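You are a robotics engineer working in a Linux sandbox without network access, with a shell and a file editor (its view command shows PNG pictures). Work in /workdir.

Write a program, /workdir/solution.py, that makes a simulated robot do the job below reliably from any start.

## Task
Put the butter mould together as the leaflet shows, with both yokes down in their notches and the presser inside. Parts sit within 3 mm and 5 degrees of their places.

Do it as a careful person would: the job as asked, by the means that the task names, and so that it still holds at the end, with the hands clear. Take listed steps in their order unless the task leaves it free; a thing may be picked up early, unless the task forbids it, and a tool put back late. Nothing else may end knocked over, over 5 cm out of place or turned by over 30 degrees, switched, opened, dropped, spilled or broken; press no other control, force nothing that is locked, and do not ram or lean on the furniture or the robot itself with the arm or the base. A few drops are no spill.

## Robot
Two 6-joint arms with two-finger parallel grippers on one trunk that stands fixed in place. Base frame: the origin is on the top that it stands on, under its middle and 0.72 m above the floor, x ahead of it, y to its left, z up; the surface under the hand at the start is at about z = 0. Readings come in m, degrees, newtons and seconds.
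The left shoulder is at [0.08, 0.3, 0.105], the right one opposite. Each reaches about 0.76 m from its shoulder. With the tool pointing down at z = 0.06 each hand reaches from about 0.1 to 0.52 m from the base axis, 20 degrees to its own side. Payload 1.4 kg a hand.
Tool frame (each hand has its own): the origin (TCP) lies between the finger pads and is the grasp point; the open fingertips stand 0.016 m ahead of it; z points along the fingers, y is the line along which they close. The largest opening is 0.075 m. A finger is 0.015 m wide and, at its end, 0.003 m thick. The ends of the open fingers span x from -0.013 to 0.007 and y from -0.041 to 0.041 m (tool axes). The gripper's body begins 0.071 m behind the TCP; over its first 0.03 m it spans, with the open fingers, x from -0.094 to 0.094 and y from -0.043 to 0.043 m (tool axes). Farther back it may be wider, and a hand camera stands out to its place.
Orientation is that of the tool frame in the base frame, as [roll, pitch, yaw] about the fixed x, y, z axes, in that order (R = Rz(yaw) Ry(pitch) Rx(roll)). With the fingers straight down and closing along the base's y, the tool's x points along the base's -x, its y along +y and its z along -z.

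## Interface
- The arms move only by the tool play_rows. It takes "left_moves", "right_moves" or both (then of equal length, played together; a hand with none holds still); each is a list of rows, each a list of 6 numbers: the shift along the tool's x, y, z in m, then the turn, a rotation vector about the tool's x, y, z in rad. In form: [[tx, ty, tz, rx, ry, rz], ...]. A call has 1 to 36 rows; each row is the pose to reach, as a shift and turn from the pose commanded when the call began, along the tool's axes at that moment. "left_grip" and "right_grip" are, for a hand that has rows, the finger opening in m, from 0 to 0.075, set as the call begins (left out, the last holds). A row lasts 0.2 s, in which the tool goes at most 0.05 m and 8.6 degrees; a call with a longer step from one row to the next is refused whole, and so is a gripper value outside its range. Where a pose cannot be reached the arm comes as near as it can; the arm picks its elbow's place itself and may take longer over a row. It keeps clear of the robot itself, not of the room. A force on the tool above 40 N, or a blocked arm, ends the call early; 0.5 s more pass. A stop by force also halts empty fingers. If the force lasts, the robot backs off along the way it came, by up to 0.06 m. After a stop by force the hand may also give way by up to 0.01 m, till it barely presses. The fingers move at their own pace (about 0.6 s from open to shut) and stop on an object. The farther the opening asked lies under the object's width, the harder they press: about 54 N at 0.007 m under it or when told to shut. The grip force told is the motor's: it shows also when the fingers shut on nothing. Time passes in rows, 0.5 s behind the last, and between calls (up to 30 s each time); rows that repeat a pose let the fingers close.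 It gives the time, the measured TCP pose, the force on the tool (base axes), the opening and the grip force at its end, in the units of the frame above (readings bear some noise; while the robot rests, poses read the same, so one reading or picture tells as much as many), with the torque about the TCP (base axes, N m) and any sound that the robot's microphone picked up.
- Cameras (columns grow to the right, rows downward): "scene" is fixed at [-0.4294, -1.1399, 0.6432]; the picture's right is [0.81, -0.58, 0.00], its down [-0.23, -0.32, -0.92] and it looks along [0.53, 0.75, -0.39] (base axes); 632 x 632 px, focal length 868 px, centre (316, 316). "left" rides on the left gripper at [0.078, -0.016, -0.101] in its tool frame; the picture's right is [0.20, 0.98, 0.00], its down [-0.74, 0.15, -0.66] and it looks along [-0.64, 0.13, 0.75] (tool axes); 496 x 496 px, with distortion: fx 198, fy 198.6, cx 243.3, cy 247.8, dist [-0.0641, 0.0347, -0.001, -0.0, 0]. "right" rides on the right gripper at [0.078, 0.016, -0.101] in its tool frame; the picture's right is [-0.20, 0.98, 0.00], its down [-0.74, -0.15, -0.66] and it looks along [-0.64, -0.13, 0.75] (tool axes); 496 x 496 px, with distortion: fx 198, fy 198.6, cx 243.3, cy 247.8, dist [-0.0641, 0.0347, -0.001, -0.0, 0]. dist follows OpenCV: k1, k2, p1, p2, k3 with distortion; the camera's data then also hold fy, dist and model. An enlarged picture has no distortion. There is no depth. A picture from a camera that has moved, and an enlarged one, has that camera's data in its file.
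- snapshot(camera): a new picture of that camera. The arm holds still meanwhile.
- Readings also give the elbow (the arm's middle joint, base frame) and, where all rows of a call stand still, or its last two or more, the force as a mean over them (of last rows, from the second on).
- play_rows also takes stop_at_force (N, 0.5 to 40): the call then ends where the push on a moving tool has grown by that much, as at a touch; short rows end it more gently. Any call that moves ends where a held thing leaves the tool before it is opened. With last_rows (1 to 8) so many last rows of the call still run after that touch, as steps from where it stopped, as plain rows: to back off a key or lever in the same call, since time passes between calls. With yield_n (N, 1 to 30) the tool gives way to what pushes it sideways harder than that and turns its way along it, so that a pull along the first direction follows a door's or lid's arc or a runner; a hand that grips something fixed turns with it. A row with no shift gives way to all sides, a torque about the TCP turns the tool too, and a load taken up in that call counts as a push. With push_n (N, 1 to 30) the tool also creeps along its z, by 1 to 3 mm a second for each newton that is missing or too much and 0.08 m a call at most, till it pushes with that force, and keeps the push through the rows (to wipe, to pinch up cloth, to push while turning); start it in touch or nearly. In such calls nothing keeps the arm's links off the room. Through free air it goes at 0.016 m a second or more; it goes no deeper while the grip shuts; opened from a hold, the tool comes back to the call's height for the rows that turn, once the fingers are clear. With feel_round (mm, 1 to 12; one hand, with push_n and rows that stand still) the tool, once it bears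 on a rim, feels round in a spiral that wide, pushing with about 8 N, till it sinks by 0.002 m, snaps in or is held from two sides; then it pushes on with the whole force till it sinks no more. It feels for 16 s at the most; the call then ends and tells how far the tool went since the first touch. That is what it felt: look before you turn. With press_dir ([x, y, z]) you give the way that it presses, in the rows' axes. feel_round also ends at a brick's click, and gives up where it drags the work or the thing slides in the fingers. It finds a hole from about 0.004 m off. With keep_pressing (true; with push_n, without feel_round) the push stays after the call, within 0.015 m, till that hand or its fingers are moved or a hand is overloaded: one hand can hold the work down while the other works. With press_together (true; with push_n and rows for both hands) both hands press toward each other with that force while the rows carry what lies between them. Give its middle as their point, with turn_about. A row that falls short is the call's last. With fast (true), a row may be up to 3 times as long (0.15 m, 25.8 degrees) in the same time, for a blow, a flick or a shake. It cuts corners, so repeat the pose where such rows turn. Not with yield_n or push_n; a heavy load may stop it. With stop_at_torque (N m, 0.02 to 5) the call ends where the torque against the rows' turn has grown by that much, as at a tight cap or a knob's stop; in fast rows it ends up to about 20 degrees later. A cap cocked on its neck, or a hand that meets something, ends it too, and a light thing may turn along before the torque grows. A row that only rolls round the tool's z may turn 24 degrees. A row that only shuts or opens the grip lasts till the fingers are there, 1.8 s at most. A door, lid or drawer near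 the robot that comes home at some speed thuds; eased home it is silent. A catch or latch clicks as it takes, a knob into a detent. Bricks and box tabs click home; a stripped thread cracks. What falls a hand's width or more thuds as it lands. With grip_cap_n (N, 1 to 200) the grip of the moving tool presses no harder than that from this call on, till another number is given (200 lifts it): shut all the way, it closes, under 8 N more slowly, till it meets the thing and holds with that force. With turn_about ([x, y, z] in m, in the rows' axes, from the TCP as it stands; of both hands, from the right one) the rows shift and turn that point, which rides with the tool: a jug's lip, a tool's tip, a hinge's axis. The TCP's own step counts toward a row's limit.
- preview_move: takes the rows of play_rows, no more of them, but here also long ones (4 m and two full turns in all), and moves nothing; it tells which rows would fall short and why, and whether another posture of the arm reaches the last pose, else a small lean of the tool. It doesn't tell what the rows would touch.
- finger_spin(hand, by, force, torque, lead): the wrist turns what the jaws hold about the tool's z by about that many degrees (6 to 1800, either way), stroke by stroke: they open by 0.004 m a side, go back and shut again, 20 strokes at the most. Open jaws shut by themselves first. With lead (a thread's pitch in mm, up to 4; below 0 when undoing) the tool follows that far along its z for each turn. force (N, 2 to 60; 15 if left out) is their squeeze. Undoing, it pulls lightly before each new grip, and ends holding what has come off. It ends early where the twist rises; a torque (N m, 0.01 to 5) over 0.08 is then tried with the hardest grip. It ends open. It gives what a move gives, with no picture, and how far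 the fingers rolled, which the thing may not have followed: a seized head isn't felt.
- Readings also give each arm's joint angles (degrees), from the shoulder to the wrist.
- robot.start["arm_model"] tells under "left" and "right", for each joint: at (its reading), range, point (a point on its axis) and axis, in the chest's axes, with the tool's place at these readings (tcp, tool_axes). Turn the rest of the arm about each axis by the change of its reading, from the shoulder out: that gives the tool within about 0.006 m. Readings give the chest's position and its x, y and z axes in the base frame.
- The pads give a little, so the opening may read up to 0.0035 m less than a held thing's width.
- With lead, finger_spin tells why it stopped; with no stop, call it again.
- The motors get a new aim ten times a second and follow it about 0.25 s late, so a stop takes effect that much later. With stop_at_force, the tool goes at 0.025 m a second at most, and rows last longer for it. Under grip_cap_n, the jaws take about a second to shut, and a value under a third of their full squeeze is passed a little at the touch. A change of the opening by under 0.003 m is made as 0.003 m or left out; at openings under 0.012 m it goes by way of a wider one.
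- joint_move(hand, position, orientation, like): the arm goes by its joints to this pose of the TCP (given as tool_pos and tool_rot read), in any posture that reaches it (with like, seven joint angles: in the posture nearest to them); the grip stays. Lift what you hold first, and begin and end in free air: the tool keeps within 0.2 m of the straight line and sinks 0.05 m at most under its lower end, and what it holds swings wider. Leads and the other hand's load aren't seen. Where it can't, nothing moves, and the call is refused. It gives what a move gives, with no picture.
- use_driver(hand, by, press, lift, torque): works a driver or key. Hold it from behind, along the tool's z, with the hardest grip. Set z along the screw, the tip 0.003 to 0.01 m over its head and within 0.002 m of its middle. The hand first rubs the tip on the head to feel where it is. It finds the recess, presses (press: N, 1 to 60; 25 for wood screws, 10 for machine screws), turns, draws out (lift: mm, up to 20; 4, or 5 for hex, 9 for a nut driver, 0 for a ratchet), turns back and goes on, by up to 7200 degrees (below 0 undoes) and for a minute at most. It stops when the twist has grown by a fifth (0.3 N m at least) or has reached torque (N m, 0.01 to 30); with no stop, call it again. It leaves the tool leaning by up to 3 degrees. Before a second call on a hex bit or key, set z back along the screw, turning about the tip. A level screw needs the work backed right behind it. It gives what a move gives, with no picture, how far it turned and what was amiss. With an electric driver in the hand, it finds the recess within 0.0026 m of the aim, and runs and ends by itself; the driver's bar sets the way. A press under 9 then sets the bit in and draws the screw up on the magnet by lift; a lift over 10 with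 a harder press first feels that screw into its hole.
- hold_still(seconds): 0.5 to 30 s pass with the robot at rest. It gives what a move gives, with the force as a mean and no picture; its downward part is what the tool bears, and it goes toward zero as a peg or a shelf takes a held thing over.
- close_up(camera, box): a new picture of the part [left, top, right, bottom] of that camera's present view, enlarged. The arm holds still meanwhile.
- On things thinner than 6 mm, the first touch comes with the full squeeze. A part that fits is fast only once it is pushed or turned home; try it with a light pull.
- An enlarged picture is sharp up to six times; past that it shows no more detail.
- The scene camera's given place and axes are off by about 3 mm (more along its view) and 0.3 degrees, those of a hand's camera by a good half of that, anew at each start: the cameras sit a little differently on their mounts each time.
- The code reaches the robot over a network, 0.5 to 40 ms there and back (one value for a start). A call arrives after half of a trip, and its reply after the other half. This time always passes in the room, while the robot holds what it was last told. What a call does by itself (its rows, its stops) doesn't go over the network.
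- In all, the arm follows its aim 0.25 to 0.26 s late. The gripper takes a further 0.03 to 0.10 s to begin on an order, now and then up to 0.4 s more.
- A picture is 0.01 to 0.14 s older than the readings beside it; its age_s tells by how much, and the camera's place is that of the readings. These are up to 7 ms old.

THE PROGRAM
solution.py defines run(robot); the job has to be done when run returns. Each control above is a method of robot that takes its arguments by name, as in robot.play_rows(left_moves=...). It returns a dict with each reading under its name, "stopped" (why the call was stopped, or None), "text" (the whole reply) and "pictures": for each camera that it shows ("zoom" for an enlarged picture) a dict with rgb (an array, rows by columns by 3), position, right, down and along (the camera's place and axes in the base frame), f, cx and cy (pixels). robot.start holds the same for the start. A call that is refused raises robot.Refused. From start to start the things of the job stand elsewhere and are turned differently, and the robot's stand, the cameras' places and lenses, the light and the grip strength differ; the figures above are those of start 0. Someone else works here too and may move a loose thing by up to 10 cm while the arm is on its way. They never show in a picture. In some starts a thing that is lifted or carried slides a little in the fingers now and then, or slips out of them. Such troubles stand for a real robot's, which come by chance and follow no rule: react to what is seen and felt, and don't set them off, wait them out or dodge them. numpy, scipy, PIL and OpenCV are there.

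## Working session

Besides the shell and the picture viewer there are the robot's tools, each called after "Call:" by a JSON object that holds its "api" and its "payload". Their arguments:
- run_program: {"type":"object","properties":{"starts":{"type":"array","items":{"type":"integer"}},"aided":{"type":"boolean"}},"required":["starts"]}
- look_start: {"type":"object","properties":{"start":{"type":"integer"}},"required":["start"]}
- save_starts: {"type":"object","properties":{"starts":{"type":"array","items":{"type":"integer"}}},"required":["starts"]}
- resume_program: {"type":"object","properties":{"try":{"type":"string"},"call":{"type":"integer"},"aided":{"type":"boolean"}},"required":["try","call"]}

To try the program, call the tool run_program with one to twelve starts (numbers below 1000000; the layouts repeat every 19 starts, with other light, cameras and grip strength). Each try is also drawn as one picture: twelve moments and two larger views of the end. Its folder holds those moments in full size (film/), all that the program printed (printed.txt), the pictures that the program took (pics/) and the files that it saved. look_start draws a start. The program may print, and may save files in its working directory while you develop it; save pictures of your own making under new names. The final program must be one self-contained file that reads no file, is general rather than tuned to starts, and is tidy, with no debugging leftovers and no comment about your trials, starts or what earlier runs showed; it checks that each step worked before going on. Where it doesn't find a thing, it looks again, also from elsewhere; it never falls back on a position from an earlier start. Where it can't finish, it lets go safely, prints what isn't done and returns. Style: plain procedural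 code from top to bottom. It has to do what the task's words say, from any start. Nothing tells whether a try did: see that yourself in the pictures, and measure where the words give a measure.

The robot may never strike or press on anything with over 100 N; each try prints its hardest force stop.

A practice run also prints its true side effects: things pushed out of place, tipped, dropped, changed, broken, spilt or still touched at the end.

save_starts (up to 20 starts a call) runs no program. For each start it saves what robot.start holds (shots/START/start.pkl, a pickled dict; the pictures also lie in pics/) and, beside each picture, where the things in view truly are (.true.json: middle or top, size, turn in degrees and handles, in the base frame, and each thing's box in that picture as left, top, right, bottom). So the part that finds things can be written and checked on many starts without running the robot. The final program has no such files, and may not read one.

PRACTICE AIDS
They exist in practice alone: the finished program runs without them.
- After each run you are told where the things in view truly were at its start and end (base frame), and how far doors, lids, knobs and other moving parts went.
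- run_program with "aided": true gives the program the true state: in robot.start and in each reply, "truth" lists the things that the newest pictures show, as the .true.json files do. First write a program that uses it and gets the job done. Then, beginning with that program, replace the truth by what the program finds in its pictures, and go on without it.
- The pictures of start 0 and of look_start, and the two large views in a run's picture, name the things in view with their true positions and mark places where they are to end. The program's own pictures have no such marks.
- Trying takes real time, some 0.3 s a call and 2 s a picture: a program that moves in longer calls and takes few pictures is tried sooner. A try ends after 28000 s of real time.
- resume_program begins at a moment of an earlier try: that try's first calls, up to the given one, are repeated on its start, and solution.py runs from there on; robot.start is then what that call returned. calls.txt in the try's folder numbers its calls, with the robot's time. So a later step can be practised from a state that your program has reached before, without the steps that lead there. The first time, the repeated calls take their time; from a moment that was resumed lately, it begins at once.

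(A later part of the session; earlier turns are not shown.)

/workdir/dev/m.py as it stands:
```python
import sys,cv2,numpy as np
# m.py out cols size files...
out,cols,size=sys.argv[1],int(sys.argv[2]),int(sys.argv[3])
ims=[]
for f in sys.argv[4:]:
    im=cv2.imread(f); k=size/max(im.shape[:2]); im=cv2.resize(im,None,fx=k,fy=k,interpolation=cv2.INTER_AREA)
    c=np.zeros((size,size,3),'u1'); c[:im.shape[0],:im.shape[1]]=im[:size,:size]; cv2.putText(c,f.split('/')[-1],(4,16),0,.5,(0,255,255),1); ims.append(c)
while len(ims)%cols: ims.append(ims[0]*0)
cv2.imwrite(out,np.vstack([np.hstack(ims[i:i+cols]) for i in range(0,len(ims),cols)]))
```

```bash
cd /workdir; cat src/e_job.py src/f_steps.py
```

```text
# ------------------------------------------------------------------ survey

SOUGHT = ("base", "side rack", "end rack", "leaflet", "presser", "yoke 1", "yoke 2")
PARKED = 70
STATIONS = ([("scene", 0)] + [(hand, outward) for hand in HANDS for outward in (-50, -15, 25)]
            + [(hand, outward) for hand in HANDS for outward in (-70, -32, 5, 50)])


def raised_joints(arm, outward):
    """The hand high above the bench, swung out to its own side by this many degrees."""
    return np.array([outward * np.sign(arm["foot"][1, 3]), -5, 92, 82, 0, 0]) * DEG


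def travel(state, arm, goal, opening=None):
    if not np.isfinite(goal).all():
        raise Setback(f"the {arm['hand']} arm does not reach")
    path = route(state, arm, goal, max(arm["width"], opening or 0))
    glide(state, arm, path, 0.55 if arm["load"] else 0.8, opening)


def swing(state, arm, outward):
    goal = raised_joints(arm, outward)
    if norm(arm["q"] - goal) < 10 * DEG:
        return
    if state["surveyed"]:
        travel(state, arm, goal)
    else:
        glide(state, arm, [np.r_[arm["q"][0], goal[1:]], goal], 0.8)


def park(state, but=None):
    for hand, arm in state["arms"].items():
        if hand != but:
            swing(state, arm, PARKED)


def forget(state, name):
    for member in [*group_of(state["belief"], name), *IN_RACK.get(name, {})]:
        del state["belief"]["pose"][member], state["belief"]["on"][member]
    state["lost"].add(name)


def survey(state, names):
    """Look over the bench from the scene camera and from both hands, till a hand has seen each of these things."""
    unseen = set(names)
    for count, (camera, outward) in enumerate(STATIONS):
        if not unseen and (state["surveyed"] or count >= 7 and state["trusted"] >= set(HANDS)):
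            break
        park(state, camera)
        if camera in HANDS:
            swing(state, state["arms"][camera], outward)
        view = look(state, camera)
        if camera in HANDS or state["surveyed"]:
            unseen -= view["confirms"]
        if not state["surveyed"]:
            for name in unseen & view["denies"] & (state["lost"] | set(FIXED)):
                forget(state, name)
            if camera in state["trusted"] - {"scene"}:
                note_bench(state, view)
    if unseen:
        raise Setback(f"not found: {', '.join(sorted(unseen))}")
    state["surveyed"] = True


# ------------------------------------------------- taking and setting down

def slide(state, arm, tools, pace=0.15):
    """Move slowly through these poses of the tool, as far as they are in reach."""
    path = motor_joints(state["belief"], arm, np.array(tools))
    glide(state, arm, [arm["q"], *path[np.isfinite(path).all(1)].clip(JOINT_LOW, JOINT_HIGH)], pace)


def rise(state, arm, height):
    tool = true_tool(state["belief"], arm, arm["q"])
    slide(state, arm, [at(z=height * share) @ tool for share in (0.2, 0.4, 0.7, 1)], 0.2)


def withdraw(state, arm):
    """Take the hand, with what it holds, straight up out of whatever it is in."""
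    height = SAFE_HEIGHT - lowest(state, arm, arm["q"])
    if height > 5 * MM:
        relax(state, arm)
        rise(state, arm, height / MM)


def expect(state, arm, names):
    """Look with the hand's camera, if need be also with the scene's, and make sure that these things have not gone."""
    before = standing(state["belief"])
    seen = look(state, arm["hand"])["confirms"]
    if not seen >= set(names):
        seen |= look(state, "scene", true_tool(state["belief"], arm, arm["q"])[:3, 3])["confirms"]
    now = standing(state["belief"])
    for name in names:
        if name in now and norm((now[name] - before[name])[:3, 3]) > 20 * MM:
            raise Setback(f"{name} has been moved")
        if name not in seen:
            raise Setback(f"{name} is not seen where it should be")


def pick(state, arm, name, hold):
    """Take a part in this grasp and lift it."""
    kind = kind_of(name)
    opening = GRIPS[kind][1] * MM
    upright = inv(hold) @ at(*hold[:3, 3] / MM)

    def tools():
        return approach(kind, state["belief"]["pose"][name]) @ hold

    park(state, arm["hand"])
    travel(state, arm, motor_joints(state["belief"], arm, tools()[0]), opening)
    expect(state, arm, [name])
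    settle(state, arm, tools()[0], upright, (2, 2, 6, 1, 2, 1))
    slide(state, arm, tools()[1:])
    if name in look(state, arm["hand"])["denies"]:
        raise Setback(f"{name} is not between the fingers")
    settle(state, arm, tools()[-1], upright, (2, 0.8, 1.5, 0.7, 1.5, 0.7))
    relax(state, arm)
    set_fingers(state, arm, 0)
    if not holds(arm, name):
        set_fingers(state, arm, opening)
        raise Setback(f"the fingers did not close on {name}")
    pose = inv(true_tool(state["belief"], arm, arm["q"])) @ state["belief"]["pose"][name]
    put(state["belief"], name, pose, spread(1.2, 1.5, 1.5, 0.6, 0.8, 0.6, inv(pose)), arm["hand"])
    arm["load"], arm["tried"] = name, []
    rise(state, arm, 40)
    expect(state, arm, [name])


def take_as_seated(state, name, seat):
    """Believe a part to sit in this place on the base, with the play that it has there."""
    state["seat"][name] = seat
    put(state["belief"], name, seat, spread(0.3, 0.3, 0.2, 2.5 if kind_of(name) == "side" else 0.4, 0.1, 0.2), "base")


def let_go(state, arm, seat=None):
    """Open the hand on a part that stands on the bench or in this place on the base, and rise clear of it."""
    name, belief = arm["load"], state["belief"]
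    _, opening, height = GRIPS[kind_of(name)]
    relax(state, arm)
    if seat is None:
        put(belief, name, levelled(held_pose(state, arm), 0), lying_spread(np.eye(4), 3, 3))
    else:
        take_as_seated(state, name, seat)
    arm["load"] = None
    set_fingers(state, arm, opening * MM)
    rise(state, arm, height)
    state["lost"].add(name)
    look(state, arm["hand"])
    look(state, "scene", standing(state["belief"])[name][:3, 3])


def stand_down(state, arm, onward):
    """Stand the part in the hand upright on the bench, where one of the onward grasps can take it."""
    name = arm["load"]
    spot = best_spot(state, arm, name, inv(state["belief"]["pose"][name])[None], [0], onward)[2]
    if spot is None:
        raise Setback(f"there is no room to set {name} down")

    def tools():
        return approach(kind_of(name), spot) @ inv(state["belief"]["pose"][name])

    travel(state, arm, motor_joints(state["belief"], arm, tools()[1]))
    expect(state, arm, [name])
    slide(state, arm, [tools()[2], at(z=8) @ tools()[3]])
    settle(state, arm, at(z=8) @ tools()[3], state["belief"]["pose"][name], (5, 5, 4, 0.7, 0.7, 4))
    slide(state, arm, [at(z=-6) @ tools()[3]], 0.07)
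    let_go(state, arm)


# ----------------------------------------------------------------- fitting

def seat_error(pose, seat):
    """How far a part in the base's frame is from a place: mm at its middle, and degrees."""
    middle = at(z=30)
    error = twist_of(inv(seat @ middle) @ pose @ middle)
    return error[:3] / MM, error[3:] / DEG


def lead_along(state, arm, poses, forces):
    """Lead the part in the hand through these poses in the robot's frame, pressing it down with these forces."""
    held = state["belief"]["pose"][arm["load"]]
    path = motor_joints(state["belief"], arm, poses @ inv(held))
    if not np.isfinite(path).all():
        raise Setback(f"the {arm['hand']} arm does not reach")
    play(state, arm, leading(arm, path + [force * pressing(arm, q, held) for q, force in zip(path, forces)]))


def look_at_fit(state, arm):
    """Look at the mould after the part in the hand has been pushing against it."""
    belief = state["belief"]
    widen(belief, "base", lying_spread(belief["pose"]["base"], 4, 2))
    for side in seated(state, "side"):
        take_as_seated(state, side, state["seat"][side])
    look(state, arm["hand"])
    look(state, "scene", held_pose(state, arm)[:3, 3])


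def leans(state, seat):
    """How many degrees the sides lean outward: the one ahead of an end's place, and the one behind it."""
    poses = [inv(seat) @ state["belief"]["pose"][side] for side in seated(state, "side")]
    ahead, behind = sorted(poses, key=lambda pose: -pose[0, 3])
    return ahead[0, 2] / DEG, -behind[0, 2] / DEG


def find_housings(state, arm, seat):
    """Wag each edge of the end in the hand along its side, midway between the two, till both have closed on it."""
    aside = 0
    for sweep in (3, 3, 4, 4, 5, 5, None):
        look_at_fit(state, arm)
        ahead, behind = leans(state, seat)
        if ahead + behind < 1.3:
            return
        if sweep is None:
            raise Setback(f"{arm['load']} has not found both housings")
        aside = np.clip(aside - 0.5 * (ahead - behind), -3, 3)
        wagging = [at(aside + s * 33.4, 0, 52) @ turn(z=sweep * np.sin(phase)) @ at(-s * 33.4)
                   for s in BOTH for phase in np.linspace(0, 2 * np.pi, 17)[1:]]
        lead_along(state, arm, state["belief"]["pose"]["base"] @ seat @ wagging, np.zeros(len(wagging)))


def press_home(state, arm, floor):
    """Lower the part in the hand straight down from where it is, and rock it gently at the bottom."""
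    for _ in range(6):
        top = held_pose(state, arm)[2, 3]
        if top < floor + 8 * MM:
            break
        heights = np.linspace(top, max(top - 20 * MM, floor + 3 * MM), 7)[1:]
        lead_along(state, arm, np.array([levelled(held_pose(state, arm), z) for z in heights]), np.linspace(0, 1, 6))
        if held_pose(state, arm)[2, 3] > top - 2 * MM:
            break
    pose = held_pose(state, arm)
    rocking = [turn(1.5 * np.sin(a), 1.5 * np.sin(a + 1.6) * (0 < a < 6)) for a in np.linspace(0, 2 * np.pi, 9)]
    lead_along(state, arm, levelled(pose, max(floor, pose[2, 3] - 8 * MM)) @ rocking, np.linspace(3, 8, 9))
    relax(state, arm)


def fit(state, arm, seat, same, mirror):
    """Lead the part in the hand along its way into its place, and make sure that it is down in it."""
    name = arm["load"]
    kind = kind_of(name)
    start = seat @ way_of(kind, mirror)[0][0] @ same
    point = same @ at(*np.multiply(WAYS[kind][0], (*mirror, 1)))
    above = max(SAFE_HEIGHT - start[2, 3] - 10 * MM, 0) / MM

    def hovering(height=0):
        return at(z=height) @ state["belief"]["pose"]["base"] @ start @ inv(state["belief"]["pose"][name])

    travel(state, arm, motor_joints(state["belief"], arm, hovering(above)).clip(JOINT_LOW, JOINT_HIGH))
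    if above:
        expect(state, arm, ["base", name])
        slide(state, arm, [hovering(above * share) for share in (0.7, 0.4, 0.2, 0)], 0.2)
    expect(state, arm, ["base", name])
    look(state, "scene", held_pose(state, arm)[:3, 3])
    for _ in range(3):
        before = arm["q"]
        error = settle(state, arm, hovering(), state["belief"]["pose"][name] @ point, (1.5, 1, 3, 1, 0.7, 0.4))
        if norm(arm["q"] - before) < 1.5 * DEG:
            break
        expect(state, arm, ["base", name])
    if error > 3:
        raise Setback(f"{name} could not be lined up")
    poses, forces = way_of(kind, mirror, True)
    lead_along(state, arm, state["belief"]["pose"]["base"] @ seat @ poses @ same, forces)
    if kind == "end":
        find_housings(state, arm, seat @ same)
    press_home(state, arm, seat[2, 3])
    look_at_fit(state, arm)
    shift, lean = seat_error(inv(state["belief"]["pose"]["base"]) @ held_pose(state, arm), seat @ same)
    if "base" in state["lost"] or norm(shift[:2]) > 5 or abs(shift[2]) > 5 or abs(lean[1]) > 3:
        raise Setback(f"{name} did not go home")


def deliver(state, arm):
    """Put the part in the hand into its place, or else stand it down for a better grasp."""
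    name = arm["load"]
    if len(arm["tried"]) < 4:
        choices, costs = fitting_costs(state, arm, name, inv(state["belief"]["pose"][name])[None], 1 * DEG)
        costs = costs[:, 0] + [2 * arm["tried"].count(index) for index in range(len(choices))]
        if np.isfinite(costs.min()):
            arm["tried"].append(costs.argmin())
            seat, same, mirror = choices[costs.argmin()]
            fit(state, arm, seat, same, mirror)
            let_go(state, arm, seat @ same)
            return
    stand_down(state, arm, onward_costs(state, name))


# ----------------------------------------------------------------- the job

def missing(state):
    """The parts that are not in their places, in the leaflet's order."""
    return [name for kind in SEATS for name in THINGS if kind_of(name) == kind and name not in seated(state, kind)]


def check_seated(state, name):
    """Look for a part that was not seen after it was let go; if no view shows it in its place, take it to be loose."""
    try:
        survey(state, {name})
    except Setback:
        put(state["belief"], name, standing(state["belief"])[name], spread(2, 2, 5, 2, 2, 2))
        raise


def go_on(state):
    """Take the next step from how things stand. True when there is none left."""
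    for arm in state["arms"].values():
        withdraw(state, arm)
    if not state["surveyed"]:
        survey(state, SOUGHT)
    names = missing(state)
    names = [name for name in names if kind_of(name) == kind_of(names[0])]
    busy = [arm for arm in state["arms"].values() if arm["load"]]
    unseen = [name for kind in SEATS for name in seated(state, kind) if name in state["lost"]]
    if "base" in state["lost"] or names and not busy and state["lost"] >= set(names):
        survey(state, state["lost"] & {"base", *names})
    elif unseen:
        check_seated(state, unseen[0])
    elif busy and busy[0]["load"] in names:
        deliver(state, busy[0])
    elif busy:
        stand_down(state, busy[0], onward_costs(state, busy[0]["load"]))
    elif names:
        name, arm, hold = choose_grasp(state, [name for name in names if name not in state["lost"]])
        pick(state, arm, name, hold)
    else:
        park(state)
        look(state, "scene", state["belief"]["pose"]["base"][:3, 3])
        return not missing(state) and "base" not in state["lost"]
    return False


def new_state(robot):
    arms = {hand: new_arm(robot.start, hand) for hand in HANDS}
    state = {"robot": robot, "arms": arms, "belief": new_belief(arms), "rng": np.random.default_rng(0),
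             "lenses": robot.start["pictures"], "bare": False, "covered": False, "surveyed": False,
             "lost": set(SOUGHT), "trusted": {"scene"}, "seat": {}, "tried": []}
    for arm in arms.values():
        anchor(state, arm)
    return state


def work(state):
    setbacks = 0
    for _ in range(50):
        try:
            if go_on(state):
                return
        except (Setback, state["robot"].Refused) as trouble:
            print(f"Setback: {trouble}")
            setbacks += 1
            if setbacks > 7:
                return


def run(robot):
    state = new_state(robot)
    work(state)
    print("Not in place:", ", ".join(missing(state)) or "nothing")
```

```bash
cd /workdir; cat dev/debug.py dev/lib.py dev/lg.sh dev/build.sh dev/ed.py dev/t_lock2.py dev/t_route.py; nproc; free -g
```

```text
# ===== development patch =====
import time as _time, pickle as _pickle, builtins as _b
np.set_printoptions(precision=1, suppress=True, linewidth=200)
exec(open('/workdir/dev/overlay.py').read())
_n = [0]; _calls = [0]
def log(*a):
    with open('log.txt', 'a') as f: _b.print(*a, file=f)
def print(*a):
    _b.print('[%d]' % _calls[0], *a); log('>>>', '[%d]' % _calls[0], *a)
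class _Counted:
    def __init__(s, r): s.r = r; s.start = r.start; s.Refused = r.Refused; s.truth = None; s.places = {}
    def __getattr__(s, k):
        f = getattr(s.r, k)
        def g(**kw):
            _calls[0] += 1; r = f(**kw); s.reply = r
            if r.get('truth'): s.truth = r['truth']
            odd = [l[:160] for l in r['text'].split('\n') if 'short' in l or 'thud' in l or 'sound' in l.lower()]
            if r.get('stopped') or odd: print('  !!', k, r.get('stopped'), odd[:2])
            return r
        return g
_new_state = new_state
def new_state(robot): return _new_state(_Counted(robot))
_update = update
def update(state, view):
    _pickle.dump(({k: v for k, v in state.items() if k in ('belief', 'rng', 'surveyed', 'arms', 'lost', 'trusted')}, view['camera'], _calls[0], state['robot'].truth), open('u%03d.pkl' % (_n[0] + 1), 'wb'))
    return _update(state, view)
_KIND = (('base', 'base'), ('side', 'side'), (' end', 'end'), ('yoke', 'yoke'), ('press', 'presser'))
def truth_errors(state):
    b = state['belief']; P = standing(b); out = []; E = []
    for a in state['arms'].values():
        if a['load']: P[a['load']] = held_pose(state, a)
    for t in state['robot'].truth or []:
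        k = [k for key, k in _KIND if key in t['name']]
        if not k: continue
        c = [(moved(T, shape_of(n)['bounds'].mean(1)[None])[0] - t['centre'], n) for n, T in P.items() if kind_of(n) == k[0]]
        if c:
            e, n = min(c, key=lambda x: norm(x[0])); E.append((n, e, np.array(t['centre']), t['tilt']))
    E = [x for x in E if x[0] not in state['lost']]
    if not E: return ''
    near = [e for n, e, c, _ in E if n == 'base' and norm(e) < .012] or [np.median([e for n, e, c, _ in E], 0)]
    for n, e, c, tilt in E:
        d = e - near[0] * [1, 1, 0]
        if b['on'][n] in HANDS: d = d @ P[n][:3, :3]
        if norm(d) > (.0025 if b['on'][n] else .009): out.append('%s%s' % (n.replace(' ', ''), (d * 1e3).round().astype(int)))
        if tilt > 1 and b['on'][n] not in HANDS: out.append('%s-tilt%d' % (n.replace(' ', ''), tilt))
    return ' ERR ' + ' '.join(out) if out else ''
_look = look
def look(state, camera, *a):
    t = _time.time(); view = _look(state, camera, *a); _n[0] += 1
    rgb = (view['colours'] - 12).clip(0, 255).astype('u1')
    cv2.imwrite('v%03d.jpg' % _n[0], overlay(state['belief'], view, rgb, 1.6 if rgb.shape[0] < 560 else 1.25))
    log('  look', _n[0], 'c%d' % _calls[0], camera, ' '.join('%s:%d/%.2f' % (k.replace(' ', ''), *v) for k, v in view['seen'].items() if v[0] > 15 and (v[1] < .6 or k == 'base' or state['belief']['on'].get(k) in HANDS)),
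        'LOST %s' % sorted(state['lost']) if state['lost'] else '', truth_errors(state) if state['surveyed'] else '')
    return view
def dump(state, name):
    _pickle.dump({k: v for k, v in state.items() if k != 'robot'}, open(name + '.pkl', 'wb'))
def undump(robot, path):
    state = _pickle.load(open(path, 'rb')); state['robot'] = _Counted(robot)
    state.setdefault('lost', set()); state.setdefault('tried', [])
    for a in state['arms'].values(): a.setdefault('tried', [])
    return state
_seat = [None]
def rep(state, arm, tag):
    if not _seat[0] or not arm['load']: return
    seat, same, (sx, sy) = _seat[0]; p = at(*np.multiply(WAYS[kind_of(arm['load'])][0], (sx, sy, 1)))
    e = twist_of(inv(state['belief']['pose']['base'] @ seat @ p) @ held_pose(state, arm) @ same @ p) * (sx, sy, 1, sy, sx, sx * sy)
    log('     ', tag, e[:3] * 1e3, np.degrees(e[3:]), 'F', state['robot'].reply.get(arm['hand'] + '_wrist_force', ''))
_fit = fit
def fit(state, arm, seat, same, mirror):
    dump(state, 'fit%03d' % _calls[0]); log(' fit', arm['load'], 'call', _calls[0], arm['hand'], mirror, 'hold', inv(state['belief']['pose'][arm['load']])[:3, 3] * 1e3)
    _seat[0] = (seat, same, mirror); b0 = state['belief']['pose']['base']
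    try: _fit(state, arm, seat, same, mirror)
    finally:
        rep(state, arm, 'end')
        e = twist_of(inv(b0) @ state['belief']['pose']['base']); log('  base moved', e[:2] * 1e3, '%.1f' % np.degrees(e[5]), 'q', np.degrees(arm['q']).round())
        _seat[0] = None
_lead_along = lead_along
STEPWISE = False
def lead_along(state, arm, poses, forces):
    k = kind_of(arm['load'])
    if len(poses) == sum(s[7] for s in WAYS[k][2]) and np.ptp(poses[:, 2, 3]) > .005:
        rep(state, arm, 'hover')
        if STEPWISE:
            held = state["belief"]["pose"][arm["load"]]; i = 0
            path = motor_joints(state["belief"], arm, poses @ inv(held))
            aims = leading(arm, path + np.array([force * pressing(arm, q, held) for q, force in zip(path, forces)]))
            for st in WAYS[k][2][1:]:
                play(state, arm, aims[i:i + st[7]]); i += st[7]; rep(state, arm, st[:7])
            return
    _lead_along(state, arm, poses, forces); rep(state, arm, 'led')
def _timed(f):
    def g(*a, **k):
        t = _time.time(); r = f(*a, **k)
        if _time.time() - t > 3: log('  (%s %.1fs)' % (f.__name__, _time.time() - t))
        return r
    return g
choose_grasp = _timed(choose_grasp); route = _timed(route); best_spot = _timed(best_spot); relocate = _timed(relocate)
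_settle = settle
def settle(state, arm, tool, point, tol):
    r = _settle(state, arm, tool, point, tol)
    e = twist_of(inv(true_tool(state["belief"], arm, arm["q"]) @ point) @ tool @ point)
    if r > 1.5: log('  settle', e[:3] * 1e3, np.degrees(e[3:]))
    return r
_go_on = go_on
def go_on(state):
    dump(state, 'st%03d' % _calls[0]); return _go_on(state)
_pick = pick
def pick(state, arm, name, hold):
    log('TAKE', name, arm['hand'], 'call', _calls[0], hold[:3, 3] * 1e3, hold[:3, 2]); return _pick(state, arm, name, hold)
_stand_down = stand_down
def stand_down(state, arm, *a):
    log('STAND', arm['load'], 'call', _calls[0]); return _stand_down(state, arm, *a)
_leans = leans
def leans(state, seat):
    r = _leans(state, seat); log('      leans %.1f %.1f' % r); return r
_loosened = loosened; _lo = []
def loosened(belief, names):
    _lo.append(names); return _loosened(belief, names)
_update2 = update
def update(state, view):
    _lo.clear(); before = dict(state['belief']['pose']); _update2(state, view)
    if len(_lo) > 1:
        for n in _lo[1]: log('   SHIFTED', n, twist_of(inv(before[n]) @ state['belief']['pose'][n]) * [1e3, 1e3, 1e3, 57, 57, 57])
_search = search
def search(state, view, name, rest):
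    before = state['belief']['pose'].get(name); r = _search(state, view, name, rest)
    if state['surveyed'] and r: log('   FOUND', name, twist_of(inv(before) @ state['belief']['pose'][name]) * [1e3, 1e3, 1e3, 57, 57, 57])
    return r
import glob,pickle,json,sys,os,time
src=''.join(open(f).read() for f in sorted(glob.glob('/workdir/src/*.py')))
exec(compile(src,'src','exec'))
np.set_printoptions(precision=2,suppress=True,linewidth=200)
def overlay(belief,view,rgb,scale=2,names=None):
    im=cv2.resize(np.ascontiguousarray(rgb[:,:,::-1]),None,fx=scale,fy=scale,interpolation=cv2.INTER_CUBIC)
    m=cv2.resize(view['open'].astype('u1'),None,fx=scale,fy=scale); cv2.drawContours(im,cv2.findContours(m,cv2.RETR_LIST,cv2.CHAIN_APPROX_NONE)[0],-1,(255,80,0),1)
    e=visible_edges(belief,view,names or list(in_camera(belief,view)[0]))
    if len(e['name']):
        px,nr,_=linearise(belief,view,e); off,cl=nearest_ridges(view,e,px,nr,2)
        for u,o,c in zip(px,off,cl): cv2.circle(im,tuple(np.round(((u+.5)*scale-.5)*4).astype(int)),4,(0,255,0) if abs(o)<1 and c>.5 else (0,0,255),-1,cv2.LINE_AA,2)
    return im
def truth_poses(truth):
    B={}; n={}
    for t in truth:
        c=t['centre']; nm=t['name']; a=t['yaw']
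        for key,k,z,da in(('base','base',0,0),('side','side',8,0),(' end','end',8,90),('yoke','yoke',0,90),('press','presser',0,0),('leaf','leaflet',0,0)):
            if key in nm: B.setdefault(k,[]).append(at(c[0]*1e3,c[1]*1e3,z)@turn(z=a+da))
    return B
from PIL import Image
def load_look(run,n,offset=0):
    st,cam,call,truth=pickle.load(open('/workdir/runs/%s/u%03d.pkl'%(run,n),'rb'))
    fs=sorted(glob.glob('/workdir/runs/%s/pics/*_zoom.png'%run))
    f=sorted(fs,key=lambda x:int(os.path.basename(x).split('_')[0]))[n-1]
    pic=json.load(open(f[:-4]+'.json')); pic['rgb']=np.array(Image.open(f).convert('RGB'))
    st.setdefault('lost',set())
    return st,cam,pic,truth
#!/bin/sh
# lg.sh run : condensed log
grep -v " led \| hover " /workdir/runs/$1/log.txt | sed 's/ F .*//; s/ERR *$//' | awk '/^  look/ && !/ERR|LOST|SHIFT/ {next} {print}' | cut -c1-${2:-140}
#!/bin/sh
# usage: build.sh [extra files]  -> solution.py
cd /workdir; cat src/*.py "$@" > solution.py; python3 -m py_compile solution.py && wc -l solution.py
import glob
def sub(a,b):
    fs=[f for f in glob.glob('/workdir/src/*.py') if a in open(f).read()]
    assert len(fs)==1,(len(fs),a[:80]); s=open(fs[0]).read(); assert s.count(a)==1,(s.count(a),a[:80]); open(fs[0],'w').write(s.replace(a,b))
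def redef(name,new):
    import re
    fs=[f for f in glob.glob('/workdir/src/*.py') if ('\ndef %s('%name) in open(f).read()]; assert len(fs)==1,name
    s=open(fs[0]).read(); i=s.index('\ndef %s('%name)+1; m=re.search(r'\n\n\n(?=\S)',s[i:]); j=i+m.start()+1 if m else len(s)
    if not new.strip(): j+=2
    open(fs[0],'w').write(s[:i]+(new.strip('\n')+'\n' if new.strip() else '')+s[j:])
import sys; sys.path.insert(0,'dev')
exec(open('dev/lib.py').read())
def lock(prior,view,names,rng,N=5):
    cam=view['camera']; best=None
    for k in range(N):
        start=copy.deepcopy(prior)
        if best: start['offset'][cam]=best[1]['offset'][cam].copy() if k%2 else start['offset'][cam]+rng.multivariate_normal(np.zeros(6),prior['cov'][np.ix_(SLOT[cam,'offset'],SLOT[cam,'offset'])])*.7
        b,seen=match(start,view,names,rng); s=tally(seen,names)[1]
        if not best or s>best[0]: best=s,b,k
        if s>.78: break
    return best
for run,n in (('017_start6',5),('017_start6',2),('017_start2',2),('017_start2',5),('017_start3',2),('017_start3',5),('017_start5',2),('017_start5',5)):
    st,cam,pic,truth=load_look(run,n)
    view=make_view(st['belief'],cam,pic,st['arms']); prior=st['belief']; names=list(prior['pose']); arm=view['arms'][cam]
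    J=inv(jacobian(arm,arm['q'])); wide=copy.deepcopy(prior); widen(wide,(cam,'offset'),J@spread(8,8,8,2,2,2)@J.T)
    s0,ref,_=max((lock(wide,view,names,np.random.default_rng(i)) for i in range(3)),key=lambda x:x[0])
    T=true_tool(ref,arm,arm['q']); print(run,n,cam,'%.2f'%s0,(twist_of(inv(true_tool(prior,arm,arm['q']))@T)*[1e3,1e3,1e3,57,57,57]).round(1),np.degrees(ref['offset'][cam]).round(1))
    out=[]
    for seed in range(10):
        rng=np.random.default_rng(seed); p=copy.deepcopy(wide)
        a,b=rng.normal(size=(2,3)); p['offset'][cam]=ref['offset'][cam]+J@np.r_[a/norm(a)*.022,b/norm(b)*7*DEG]
        s,bb,k=lock(p,view,names,rng,8); out.append('%.2f/%d'%(s,k))
    print('   ',*out)
exec(open('dev/lib.py').read())
st=pickle.load(open('runs/018_start8/st223.pkl','rb')); arm=st['arms']['left']; name=arm['load']
print(np.degrees(arm['q']))
choices,costs=fitting_costs(st,arm,name,inv(st['belief']['pose'][name])[None],DEG); print(costs.T, arm['tried'])
c,_,spot=best_spot(st,arm,name,inv(st['belief']['pose'][name])[None],[0],onward_costs(st,name)); print(c,spot[:3,3],np.degrees(np.arctan2(spot[1,0],spot[0,0])))
goal=motor_joints(st['belief'],arm,(approach('yoke',spot)@inv(st['belief']['pose'][name]))[1]); print(np.degrees(goal))
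load=load_points(st,arm)
def gaps(a,b): return clearance(st,arm,np.vstack([a,stepped(arm,[a,b],.35)]),arm['width'],load)
for end in (arm['q'],goal):
    for via in lifted(arm,end): print(np.degrees(via).round(),(gaps(end,via)*1e3).round())
print((gaps(arm['q'],goal)*1e3).round())
for n,p in standing(st['belief']).items(): print(n,(p[:3,3]*1e3).round())
2
               total        used        free      shared  buff/cache   available
Mem:               3           0           3           0           0           3
Swap:              0           0           0
```

View /workdir/start0/pics/000_scene.png

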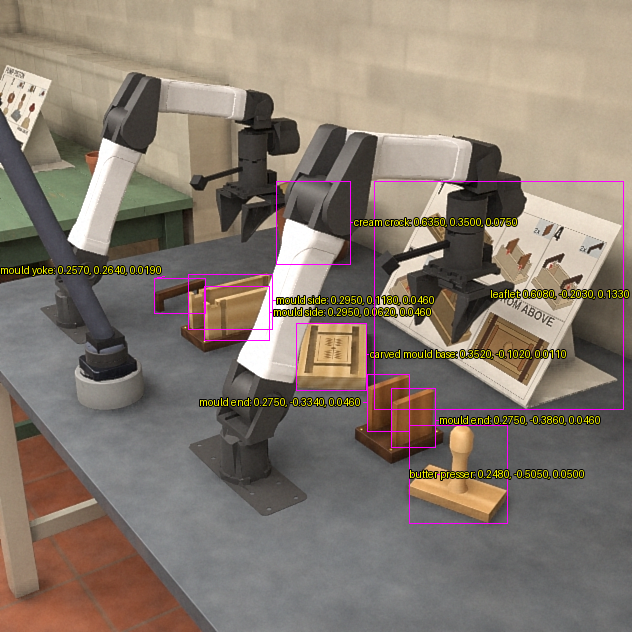

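```bash
cd /workdir; ls runs/018_start6 | head -30; cat runs/018_start6/printed.txt | head -40; sh dev/lg.sh 018_start10 150 | head -90
```

```text
calls.txt
film
film.png
fit045.pkl
fit099.pkl
fit128.pkl
fit156.pkl
fit192.pkl
fit217.pkl
fit255.pkl
fit286.pkl
fit321.pkl
log.txt
pics
printed.txt
solution.py
st002.pkl
st043.pkl
st061.pkl
st071.pkl
st082.pkl
st097.pkl
st115.pkl
st126.pkl
st154.pkl
st179.pkl
st190.pkl
st215.pkl
st240.pkl
st253.pkl
[154] Setback: end 1 has not found both housings
[215] Setback: end 2 did not go home
[344] Not in place: nothing
  (relocate 4.5s)
  (relocate 4.5s)
  look 1 c5 scene  LOST ['end rack', 'side rack', 'yoke 2'] 
  look 2 c7 left base:19/1.00 presser:56/0.00 LOST ['presser', 'yoke 2'] 
  look 3 c9 left  LOST ['presser'] 
  look 4 c11 left  LOST ['presser'] 
  look 5 c14 right base:462/0.94 leaflet:81/0.30 LOST ['presser'] 
  look 6 c16 right base:516/0.91 leaflet:184/0.31 endrack:88/0.06 LOST ['presser'] 
TAKE side 2 right call 34 [ 0.  0. 52.] [ 0.1  0.  -1. ]
 fit side 2 call 46 right (1, 1) hold [-0.4  1.3 50.5]
   SHIFTED side 2 [ 1.3 -0.  -4.8 -0.  -1.2  0. ]
      end [ 0.5  0.1 -0.4] [-0.5 -0.2 -0.2]
  base moved [1.2 0.4] 0.4 q [  4.  12. 103.  59.   5.  60.]
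TAKE side 1 right call 62 [-25.   0.  52.] [ 0.1 -0.  -1. ]
  look 27 c72 right base:32/0.94 side1:107/0.93   ERR side1[4 1 1]
 fit side 1 call 74 right (1, 1) hold [-25.9  -1.2  51.7]
   SHIFTED side 1 [-3.5  0.2 -1.7  0.   4.2 -0. ]
      end [-0.8 -0.4 -0.7] [0.1 0.3 0.1]
  base moved [-2.  -1.4] 0.0 q [-16.  15. 104.  68.  -8.  41.]
TAKE end 2 right call 92 [ 0.  0. 54.] [ 0.3  0.  -1. ]
   SHIFTED end 2 [ 0.3 -0.5 -2.6 -0.  -3.6 -0. ]
  look 37 c102 right base:126/0.90 end2:58/0.98   ERR end2[-2  0  4]
 fit end 2 call 104 right (-1, 1) hold [ 3.9  0.9 56.1]
  look 38 c106 right base:149/0.95 end2:58/0.67   ERR end2[-2  0  6]
      leans 0.5 0.1
  look 43 c117 right base:157/1.00   ERR side1-tilt2
  look 44 c118 scene base:195/0.95 endrack:54/0.59   ERR side1-tilt2
      end [-0.5  1.5  2.6] [ 0.6  0.1 -0.2]
  base moved [0.1 0.2] -0.0 q [ -6.   7. 107.  53. -10. -38.]
TAKE end 1 right call 123 [ 0.  0. 54.] [ 0.3  0.  -1. ]
 fit end 1 call 135 right (-1, 1) hold [-0.8  1.3 54.1]
      leans -0.5 1.4
      end [-0.5 -0.9  0.6] [-0.2  0.2 -0.2]
  base moved [0.2 0. ] -0.1 q [ 15.  -8. 124.  46.  -7. -18.]
TAKE yoke 1 right call 156 [ 0.   0.  44.5] [-0.3  0.  -1. ]
  look 61 c168 right yoke1:69/0.90   ERR yoke1[-3  3  1]
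 fit yoke 1 call 170 right (-1, 1) hold [ 0.  -1.3 43.5]
      end [-0.9 -0.4 -0.2] [0.3 0.4 0.2]
  base moved [ 0.2 -0. ] -0.1 q [ 18. -10. 118.  55.  -6. -14.]
TAKE yoke 2 right call 184 [ 0.   0.  44.2] [ 0.4  0.  -0.9]
  look 70 c195 right yoke2:69/0.88   ERR yoke2[4 1 0]
 fit yoke 2 call 197 right (1, 1) hold [ 1.   1.2 43.5]
  look 71 c199 right base:83/1.00 yoke2:69/0.83 end2:53/0.58   ERR yoke2[ 2 -1 -2]
  look 73 c205 right base:127/0.99 yoke2:56/0.86   ERR yoke2[ 2 -1 -2]
  look 74 c206 scene base:175/0.91   ERR yoke2[ 2 -1 -2]
      end [-1.7  0.9 -2.1] [ 0.4 -0.   0.5]
  base moved [-0.2 -0.2] 0.1 q [-12.   3. 107.  50. -19. -43.]
TAKE presser right call 211 [ 0.  0. 86.] [ 0.  -0.3 -1. ]
  look 79 c221 right presser:116/1.00   ERR presser[-2  0 -1]
 fit presser call 223 right (-1, -1) hold [ 1.4  0.2 86.7]
      end [ 0.3  1.2 -0.2] [-0.2 -0.5  0.3]
  base moved [0.2 0.1] -0.3 q [  2.  -2. 109.  59. -13. -40.]
  look 84 c239 right base:164/0.87 presser:33/0.15 LOST ['presser'] 
  look 85 c240 scene base:230/0.90 presser:29/0.14 LOST ['presser'] 
  look 86 c242 scene base:67/0.97 side2:23/0.39 presser:29/0.45 LOST ['presser'] 
  look 87 c244 left base:24/1.00 LOST ['presser'] 
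  look 88 c246 left  LOST ['presser'] 
  look 89 c248 left  LOST ['presser'] 
  look 90 c251 right base:209/0.74 LOST ['presser'] 
  look 91 c253 right base:240/0.67 LOST ['presser'] 
>>> [257] Not in place: nothing
```

```bash
cd /workdir; for r in 017_start2 017_start3 017_start5 017_start6 018_start6 018_start7 018_start8 018_start9 018_start10 018_start11; do echo == $r; grep -h "leans\|^ fit end\|>>>" runs/$r/log.txt | cut -c1-60 | tr '\n' '|' | sed 's/      leans//g; s/hold[^|]*//g'; echo; done; grep -n "" runs/018_start6/log.txt | sed -n '75,125p' | cut -c1-170
```

```text
== 017_start2
 fit end 1 call 118 right (1, 1) | -0.1 5.4| -0.4 0.4| fit end 2 call 156 right (1, 1) | -0.6 2.4| -0.7 0.9|>>> [210] Setback: no grasp found for end 2| fit end 1 call 233 right (1, 1) | 0.7 0.8| 1.0 0.1|>>> [256] Setback: end 1 did not go home| fit end 1 call 258 right (1, 1) | 2.2 -0.4| 3.3 -0.3| 2.6 -0.0| 2.5 0.2| 2.4 0.1|>>> [277] Setback: end 1 has not found both housings| fit end 1 call 279 right (-1, 1) |>>> [282] Setback: base is not seen where it should be|>>> [318] Setback: not found: base|>>> [352] Setback: not found: base, end 2|>>> [386] Setback: not found: base, end 2|>>> [420] Setback: not found: base, end 2|>>> [420] Not in place: end 1, end 2, yoke 2, presser|
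== 017_start3
 fit end 1 call 110 right (1, 1) | 0.0 0.3| fit end 2 call 144 right (1, 1) | -0.2 2.6| -0.4 0.3|>>> [195] Setback: yoke 1 did not go home|>>> [279] Setback: no grasp found for end 2|>>> [283] Setback: no grasp found for end 2|>>> [287] Setback: no grasp found for end 2|>>> [291] Setback: no grasp found for end 2|>>> [295] Setback: no grasp found for end 2|>>> [299] Setback: no grasp found for end 2|>>> [303] Setback: no grasp found for end 2|>>> [303] Not in place: end 2, presser|
== 017_start5
 fit end 2 call 99 right (-1, 1) | 0.1 5.6| -0.1 5.3| 0.2 4.7| -0.0 0.4| fit end 1 call 139 right (-1, 1) | -0.6 0.6|>>> [273] Not in place: nothing|
== 017_start6
>>> [27] Setback: side 2 is not seen where it should be|>>> [40] Setback: side 2 is not between the fingers|>>> [76] Setback: side 1 did not go home|>>> [84] Setback: side 1 is not seen where it should be|>>> [103] Setback: side 1 did not go home|>>> [129] Setback: side 1 did not go home|>>> [149] Setback: side 1 is not between the fingers|>>> [157] Setback: side 2 is not between the fingers|>>> [157] Not in place: side 1, side 2, end 1, end 2, yoke 1|
== 018_start6
 fit end 1 call 128 right (1, 1) | -0.6 5.8| 5.6 -0.1| 5.4 0.2| 5.2 3.6| 4.9 5.4| 4.4 4.3| -0.7 5.5|>>> [154] Setback: end 1 has not found both housings| fit end 1 call 156 right (-1, 1) | 1.7 0.0| -0.5 0.4| fit end 2 call 192 right (1, 1) | 5.5 0.3| 0.9 0.4| 0.1 1.0|>>> [215] Setback: end 2 did not go home| fit end 2 call 217 right (1, 1) | 2.7 0.2| -0.2 0.7|>>> [344] Not in place: nothing|
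== 018_start7
 fit end 1 call 125 right (-1, 1) | -0.3 0.2| fit end 2 call 158 right (-1, 1) | -0.2 1.1|>>> [270] Not in place: nothing|
== 018_start8
 fit end 2 call 100 right (1, 1) | -0.5 0.5| fit end 1 call 132 right (-1, 1) | -0.2 0.3|>>> [223] Setback: the left arm has no clear way|>>> [223] Setback: the left arm has no clear way|>>> [223] Setback: the left arm has no clear way|>>> [223] Setback: the left arm has no clear way|>>> [223] Setback: the left arm has no clear way|>>> [223] Setback: the left arm has no clear way|>>> [223] Setback: the left arm has no clear way|>>> [223] Setback: the left arm has no clear way|>>> [223] Not in place: yoke 2, presser|
== 018_start9
 fit end 1 call 113 right (-1, 1) | -0.2 2.0| -0.1 0.2| fit end 2 call 147 right (-1, 1) | -0.1 2.0| 0.2 -0.3|>>> [261] Not in place: nothing|
== 018_start10
 fit end 2 call 104 right (-1, 1) | 0.5 0.1| fit end 1 call 135 right (-1, 1) | -0.5 1.4|>>> [257] Not in place: nothing|
== 018_start11
 fit end 2 call 120 right (-1, 1) | -0.3 2.6| 0.3 0.1| fit end 1 call 154 right (-1, 1) | 0.3 -0.1|>>> [295] Not in place: nothing|
75:  look 45 c135 right base:215/0.85 end1:38/0.74   ERR yoke1[13  0  0] side2-tilt6 yoke2[9 3 0] presser[-12  -1   0]
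76:  look 46 c136 scene base:201/0.96 end1:39/0.69   ERR yoke1[12  0  0] side2-tilt6 presser[-12  -1   0]
77:      leans -0.6 5.8
78:      led [-1.7 -0.5 51.9] [-0.2 -0.  -0.2] F [-3.2, -0.2, -2.6]
79:  look 47 c138 right base:254/0.93 end1:39/0.67   ERR side1-tilt6 yoke1[13  0  0] yoke2[9 2 0] presser[-12  -1   0]
80:  look 48 c139 scene base:239/0.95 end1:35/0.74   ERR side1-tilt6 yoke1[12  1  0] yoke2[8 4 0] presser[-13   0   0]
81:      leans 5.6 -0.1
82:      led [-1.1 -1.1 52.2] [-0.3  0.3 -0.3] F [-4.4, -1.1, -2.1]
83:  look 49 c141 right base:254/0.91 end1:37/0.73   ERR side1-tilt6 yoke1[12  0  0] presser[-12  -1   0]
84:  look 50 c142 scene base:242/0.94 end1:43/0.81   ERR side1-tilt6 end1[-2  0  1] yoke1[12  1  0] yoke2[8 4 0] presser[-12   0   0]
85:      leans 5.4 0.2
86:      led [ 2.5 -0.9 52.5] [-0.3  0.2 -0.1] F [-3.8, -0.4, -2.0]
87:  look 51 c144 right base:212/0.86 end1:40/0.70   ERR side1-tilt6 yoke1[13  1  0] side2-tilt4 yoke2[9 3 0] presser[-12   0   0]
88:  look 52 c145 scene base:256/0.92 side2:79/0.49 end1:45/0.80   ERR side1-tilt6 yoke1[12  1  0] side2-tilt4 yoke2[8 4 0] presser[-12   0   0]
89:      leans 5.2 3.6
90:      led [ 3.5 -0.3 51.4] [-0.2 -0.  -0.3] F [-3.3, -1.4, -2.2]
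91:  look 53 c147 right base:213/0.85 end1:42/0.71   ERR side1-tilt5 yoke1[12  1  0] side2-tilt6 yoke2[9 3 0] presser[-12   0   0]
92:  look 54 c148 scene base:230/0.94 end1:45/0.84   ERR side1-tilt5 yoke1[12  1  0] side2-tilt6 yoke2[8 4 0] presser[-13   0   0]
93:      leans 4.9 5.4
94:      led [ 2.8 -0.7 53.2] [-0.3  0.2 -0.4] F [-3.2, -1.4, -1.5]
95:  look 55 c150 right base:212/0.83 end1:40/0.70   ERR side1-tilt5 yoke1[12  1  0] side2-tilt4 yoke2[9 3 0] presser[-12   0   0]
96:  look 56 c151 scene base:253/0.94 side2:107/0.59 end1:37/0.73   ERR side1-tilt5 yoke1[12  1  0] side2-tilt3 yoke2[8 4 0] presser[-12   0   0]
97:      leans 4.4 4.3
98:      led [ 2.9 -0.5 52.3] [-0.3 -0.  -0.1] F [-4.2, -0.4, -1.4]
99:  look 57 c153 right base:213/0.83 end1:39/0.69   ERR yoke1[12  1  0] side2-tilt6 presser[-12   0   0]
100:  look 58 c154 scene base:212/0.95 end1:28/0.71   ERR yoke1[12  2  0] side2-tilt6 presser[-13   1   0]
101:      leans -0.7 5.5
102:      end [ 3.4 -0.7 52. ] [-0.4  0.1  0.2] F 
103:  base moved [0.1 0.4] 0.1 q [ 11.   4. 101.  65.   5.  51.]
104:>>> [154] Setback: end 1 has not found both housings
105: fit end 1 call 156 right (-1, 1) hold [-0.  -0.4 53.1]
106:  look 59 c158 right base:184/0.98 end1:53/0.70   ERR yoke1[12  2  0] side2-tilt5 presser[-13   1   0]
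107:  look 60 c159 scene base:258/0.95 end1:17/0.88   ERR yoke1[12  2  0] side2-tilt5 presser[-13   1   0]
108:      hover [-4.7  4.9 85.9] [-0.4 -0.1 44.9] F [-1.3, -0.2, -0.1]
109:      led [ 0.9  1.9 55.3] [ 0.3 -0.5 -0.3] F [2.1, 1.0, 1.1]
110:  look 61 c163 right base:255/0.89 end1:41/0.73   ERR side1-tilt2 yoke1[12  1  0] presser[-13   0   0]
111:  look 62 c164 scene base:244/0.94 end1:28/0.79   ERR side1-tilt2 yoke1[12  1  0] yoke2[8 4 0] presser[-13   1   0]
112:      leans 1.7 0.0
113:      led [-1.  -1.7 52.1] [-0.5 -0.2  0.1] F [-4.6, -1.4, -3.0]
114:  look 63 c166 right base:251/0.89 end1:39/0.72   ERR yoke1[13  0  0] yoke2[9 2 0] presser[-11  -1   0]
115:  look 64 c167 scene base:220/0.94 end1:27/0.56   ERR yoke1[12  1  0] yoke2[8 4 0] presser[-13   1   0]
116:      leans -0.5 0.4
117:      led [ 1.1  2.1 30.6] [0.5 0.1 0.6] F [-1.0, -0.6, 1.2]
118:      led [1.  2.7 8.7] [0.3 0.  0.5] F [-0.3, 0.0, 2.2]
119:      led [0.6 2.2 1.8] [ 0.  -0.2  0.5] F [0.0, 0.0, 1.8]
120:      led [0.1 3.2 0.5] [ 0.4 -0.7  0.3] F [3.3, 0.9, 8.6]
121:  look 65 c173 right base:196/0.75   ERR yoke1[12  1  0] presser[-12   0   0]
122:  look 66 c174 scene base:161/0.88 side1:47/0.55   ERR yoke1[12  1  0] yoke2[8 4 0] presser[-13   1   0]
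123:      end [-0.1  0.5  0.8] [ 0.2 -0.7  0.1] F 
124:  base moved [-0.2  0.3] 0.1 q [ 11.   5. 111.  54.   6.  51.]
125:  look 67 c178 right base:259/0.80   ERR yoke1[12  1  0] yoke2[8 4 0] presser[-13   1   0]
```

```bash
cd /workdir; grep -n "" runs/018_start6/log.txt | sed -n '126,175p' | cut -c1-170 | sed 's/yoke[12]\[[^]]*\]//g; s/presser\[[^]]*\]//g'; cd runs/018_start6; python3 ../../dev/m.py /tmp/a.jpg 3 600 v073.jpg v074.jpg v075.jpg v076.jpg v077.jpg v079.jpg
```

```text
126:  look 68 c179 scene base:211/0.90   ERR   
127:TAKE end 2 right call 179 [ 0.  0. 54.] [ 0.3  0.  -1. ]
128:  look 69 c181 right base:102/0.93 end1:16/0.50   ERR   
129:  look 70 c185 right base:76/0.87   ERR   
130:  look 71 c190 right base:91/0.90 end2:56/0.95   ERR  end2[-7  0  0]  
131: fit end 2 call 192 right (1, 1) hold [ 0.5  0.1 53.8]
132:  look 72 c194 right base:197/0.51 end2:56/0.73   ERR   
133:  look 73 c195 scene base:359/0.79 end1:50/0.56 end2:58/0.74   ERR  
134:  look 74 c198 right base:188/0.45 end2:56/0.82   ERR  
135:      hover [-4.4  5.3 85.6] [ 0.5  0.3 45. ] F [-0.3, 0.0, -0.4]
136:      led [ 0.9 -2.1 53.2] [ 0.   0.2 -0.4] F [3.5, 1.4, 1.4]
137:  look 75 c202 right base:237/0.97 end1:56/0.59 end2:40/0.38   ERR side1-tilt6  end2[ 1 -1  5]  
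138:  look 76 c203 scene base:339/0.94 end1:68/0.59 end2:55/0.44   ERR side1-tilt6  end2[ 1 -1  5]  
139:      leans 5.5 0.3
140:      led [-2.5 -0.3 49.6] [-0.1  0.4 -0.3] F [-0.7, 0.0, -0.6]
141:  look 77 c205 right base:233/0.96 end2:36/0.33   ERR  end2[ 1 -1  6]  
142:  look 78 c206 scene base:309/0.92 end1:50/0.58 end2:44/0.43   ERR  end2[ 1 -1  6]  
143:      leans 0.9 0.4
144:      led [-3.1 -0.3 51.2] [-0.1  0.4 -0.3] F [2.0, 1.0, 0.7]
145:  look 79 c208 right base:233/0.94 end2:36/0.31   ERR  end2[1 0 6]  
146:  look 80 c209 scene base:343/0.84 end1:50/0.58 end2:45/0.40   ERR  end2[ 2 -1  6]  
147:      leans 0.1 1.0
148:      led [-3.7 -1.6 23. ] [-0.5  0.4 -0.5] F [2.0, 1.4, 1.4]
149:      led [-4.4 -1.4  6.9] [ 0.3  0.1 -0.6] F [2.2, 0.5, 7.8]
150:      led [-4.  -2.   5.8] [ 0.2 -0.4 -0.7] F [3.3, 0.7, 12.0]
151:  look 81 c214 right base:136/0.85   ERR  side2-tilt4 end2[ 2 -1  5]  
152:  look 82 c215 scene base:337/0.86 end1:54/0.52   ERR  side2-tilt4 end2[ 2 -1  5]  
153:      end [-2.6 -0.8  7.5] [ 0.5 -0.5 -0.7] F 
154:  base moved [-0.4 -0. ] 0.2 q [26. 22. 87. 58. 15. 65.]
155:>>> [215] Setback: end 2 did not go home
156: fit end 2 call 217 right (1, 1) hold [ 0.7  0.  53.4]
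157:  look 83 c219 right base:170/0.58 side2:138/0.30 end2:56/0.54   ERR  end2[ 0 -2  5]  
158:  look 84 c220 scene base:349/0.85 side2:199/0.20 end1:53/0.42 end2:61/0.61   ERR  end2[ 0 -4  3]  
159:  look 85 c222 right base:169/0.49 side2:131/0.31 end2:56/0.62   ERR  end2[ 2 -2  4]  
160:      hover [-3.6  6.6 88.9] [-0.1 -0.3 45.1] F [1.6, 1.0, 1.6]
161:      led [-0.1 -0.3 52.8] [ 0.1  0.3 -0.4] F [5.4, 1.2, 1.1]
162:  look 86 c225 right base:239/0.97 end2:39/0.38   ERR side1-tilt3  end2[ 1 -1  3]  
163:  look 87 c226 scene base:326/0.92 end1:50/0.50 end2:49/0.59   ERR side1-tilt3  end2[ 1 -2  3]  
164:      leans 2.7 0.2
165:      led [-2.  -1.2 48.1] [-0.4  0.4 -0.4] F [-3.0, -1.6, -2.0]
166:  look 88 c228 right base:230/0.93 end2:36/0.39   ERR  end2[ 2 -1  3]  
167:  look 89 c229 scene base:359/0.90 end1:48/0.46 end2:47/0.70   ERR  end2[ 2 -2  3]  
168:      leans -0.2 0.7
169:      led [-1.4 -1.6 23.5] [-0.7  0.2 -0.3] F [2.4, 1.1, 3.1]
170:      led [-1.8 -1.7  3.1] [-0.5  0.1 -0.3] F [3.9, 1.6, 7.9]
171:      led [-2.3 -2.3  2.3] [-0.1 -0.3 -0.3] F [4.2, 2.1, 9.4]
172:  look 90 c234 right base:175/0.79 side2:163/0.59 endrack:34/0.50   ERR  end2[ 3 -1  4]  
173:  look 91 c235 scene base:336/0.96 end1:46/0.43   ERR  end2[ 2 -1  4]  
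174:      end [-1.1 -0.9  4. ] [ 0.2 -0.4 -0.4] F 
175:  base moved [-0.1  0.1] -0.1 q [25. 24. 85. 59. 14. 65.]
```

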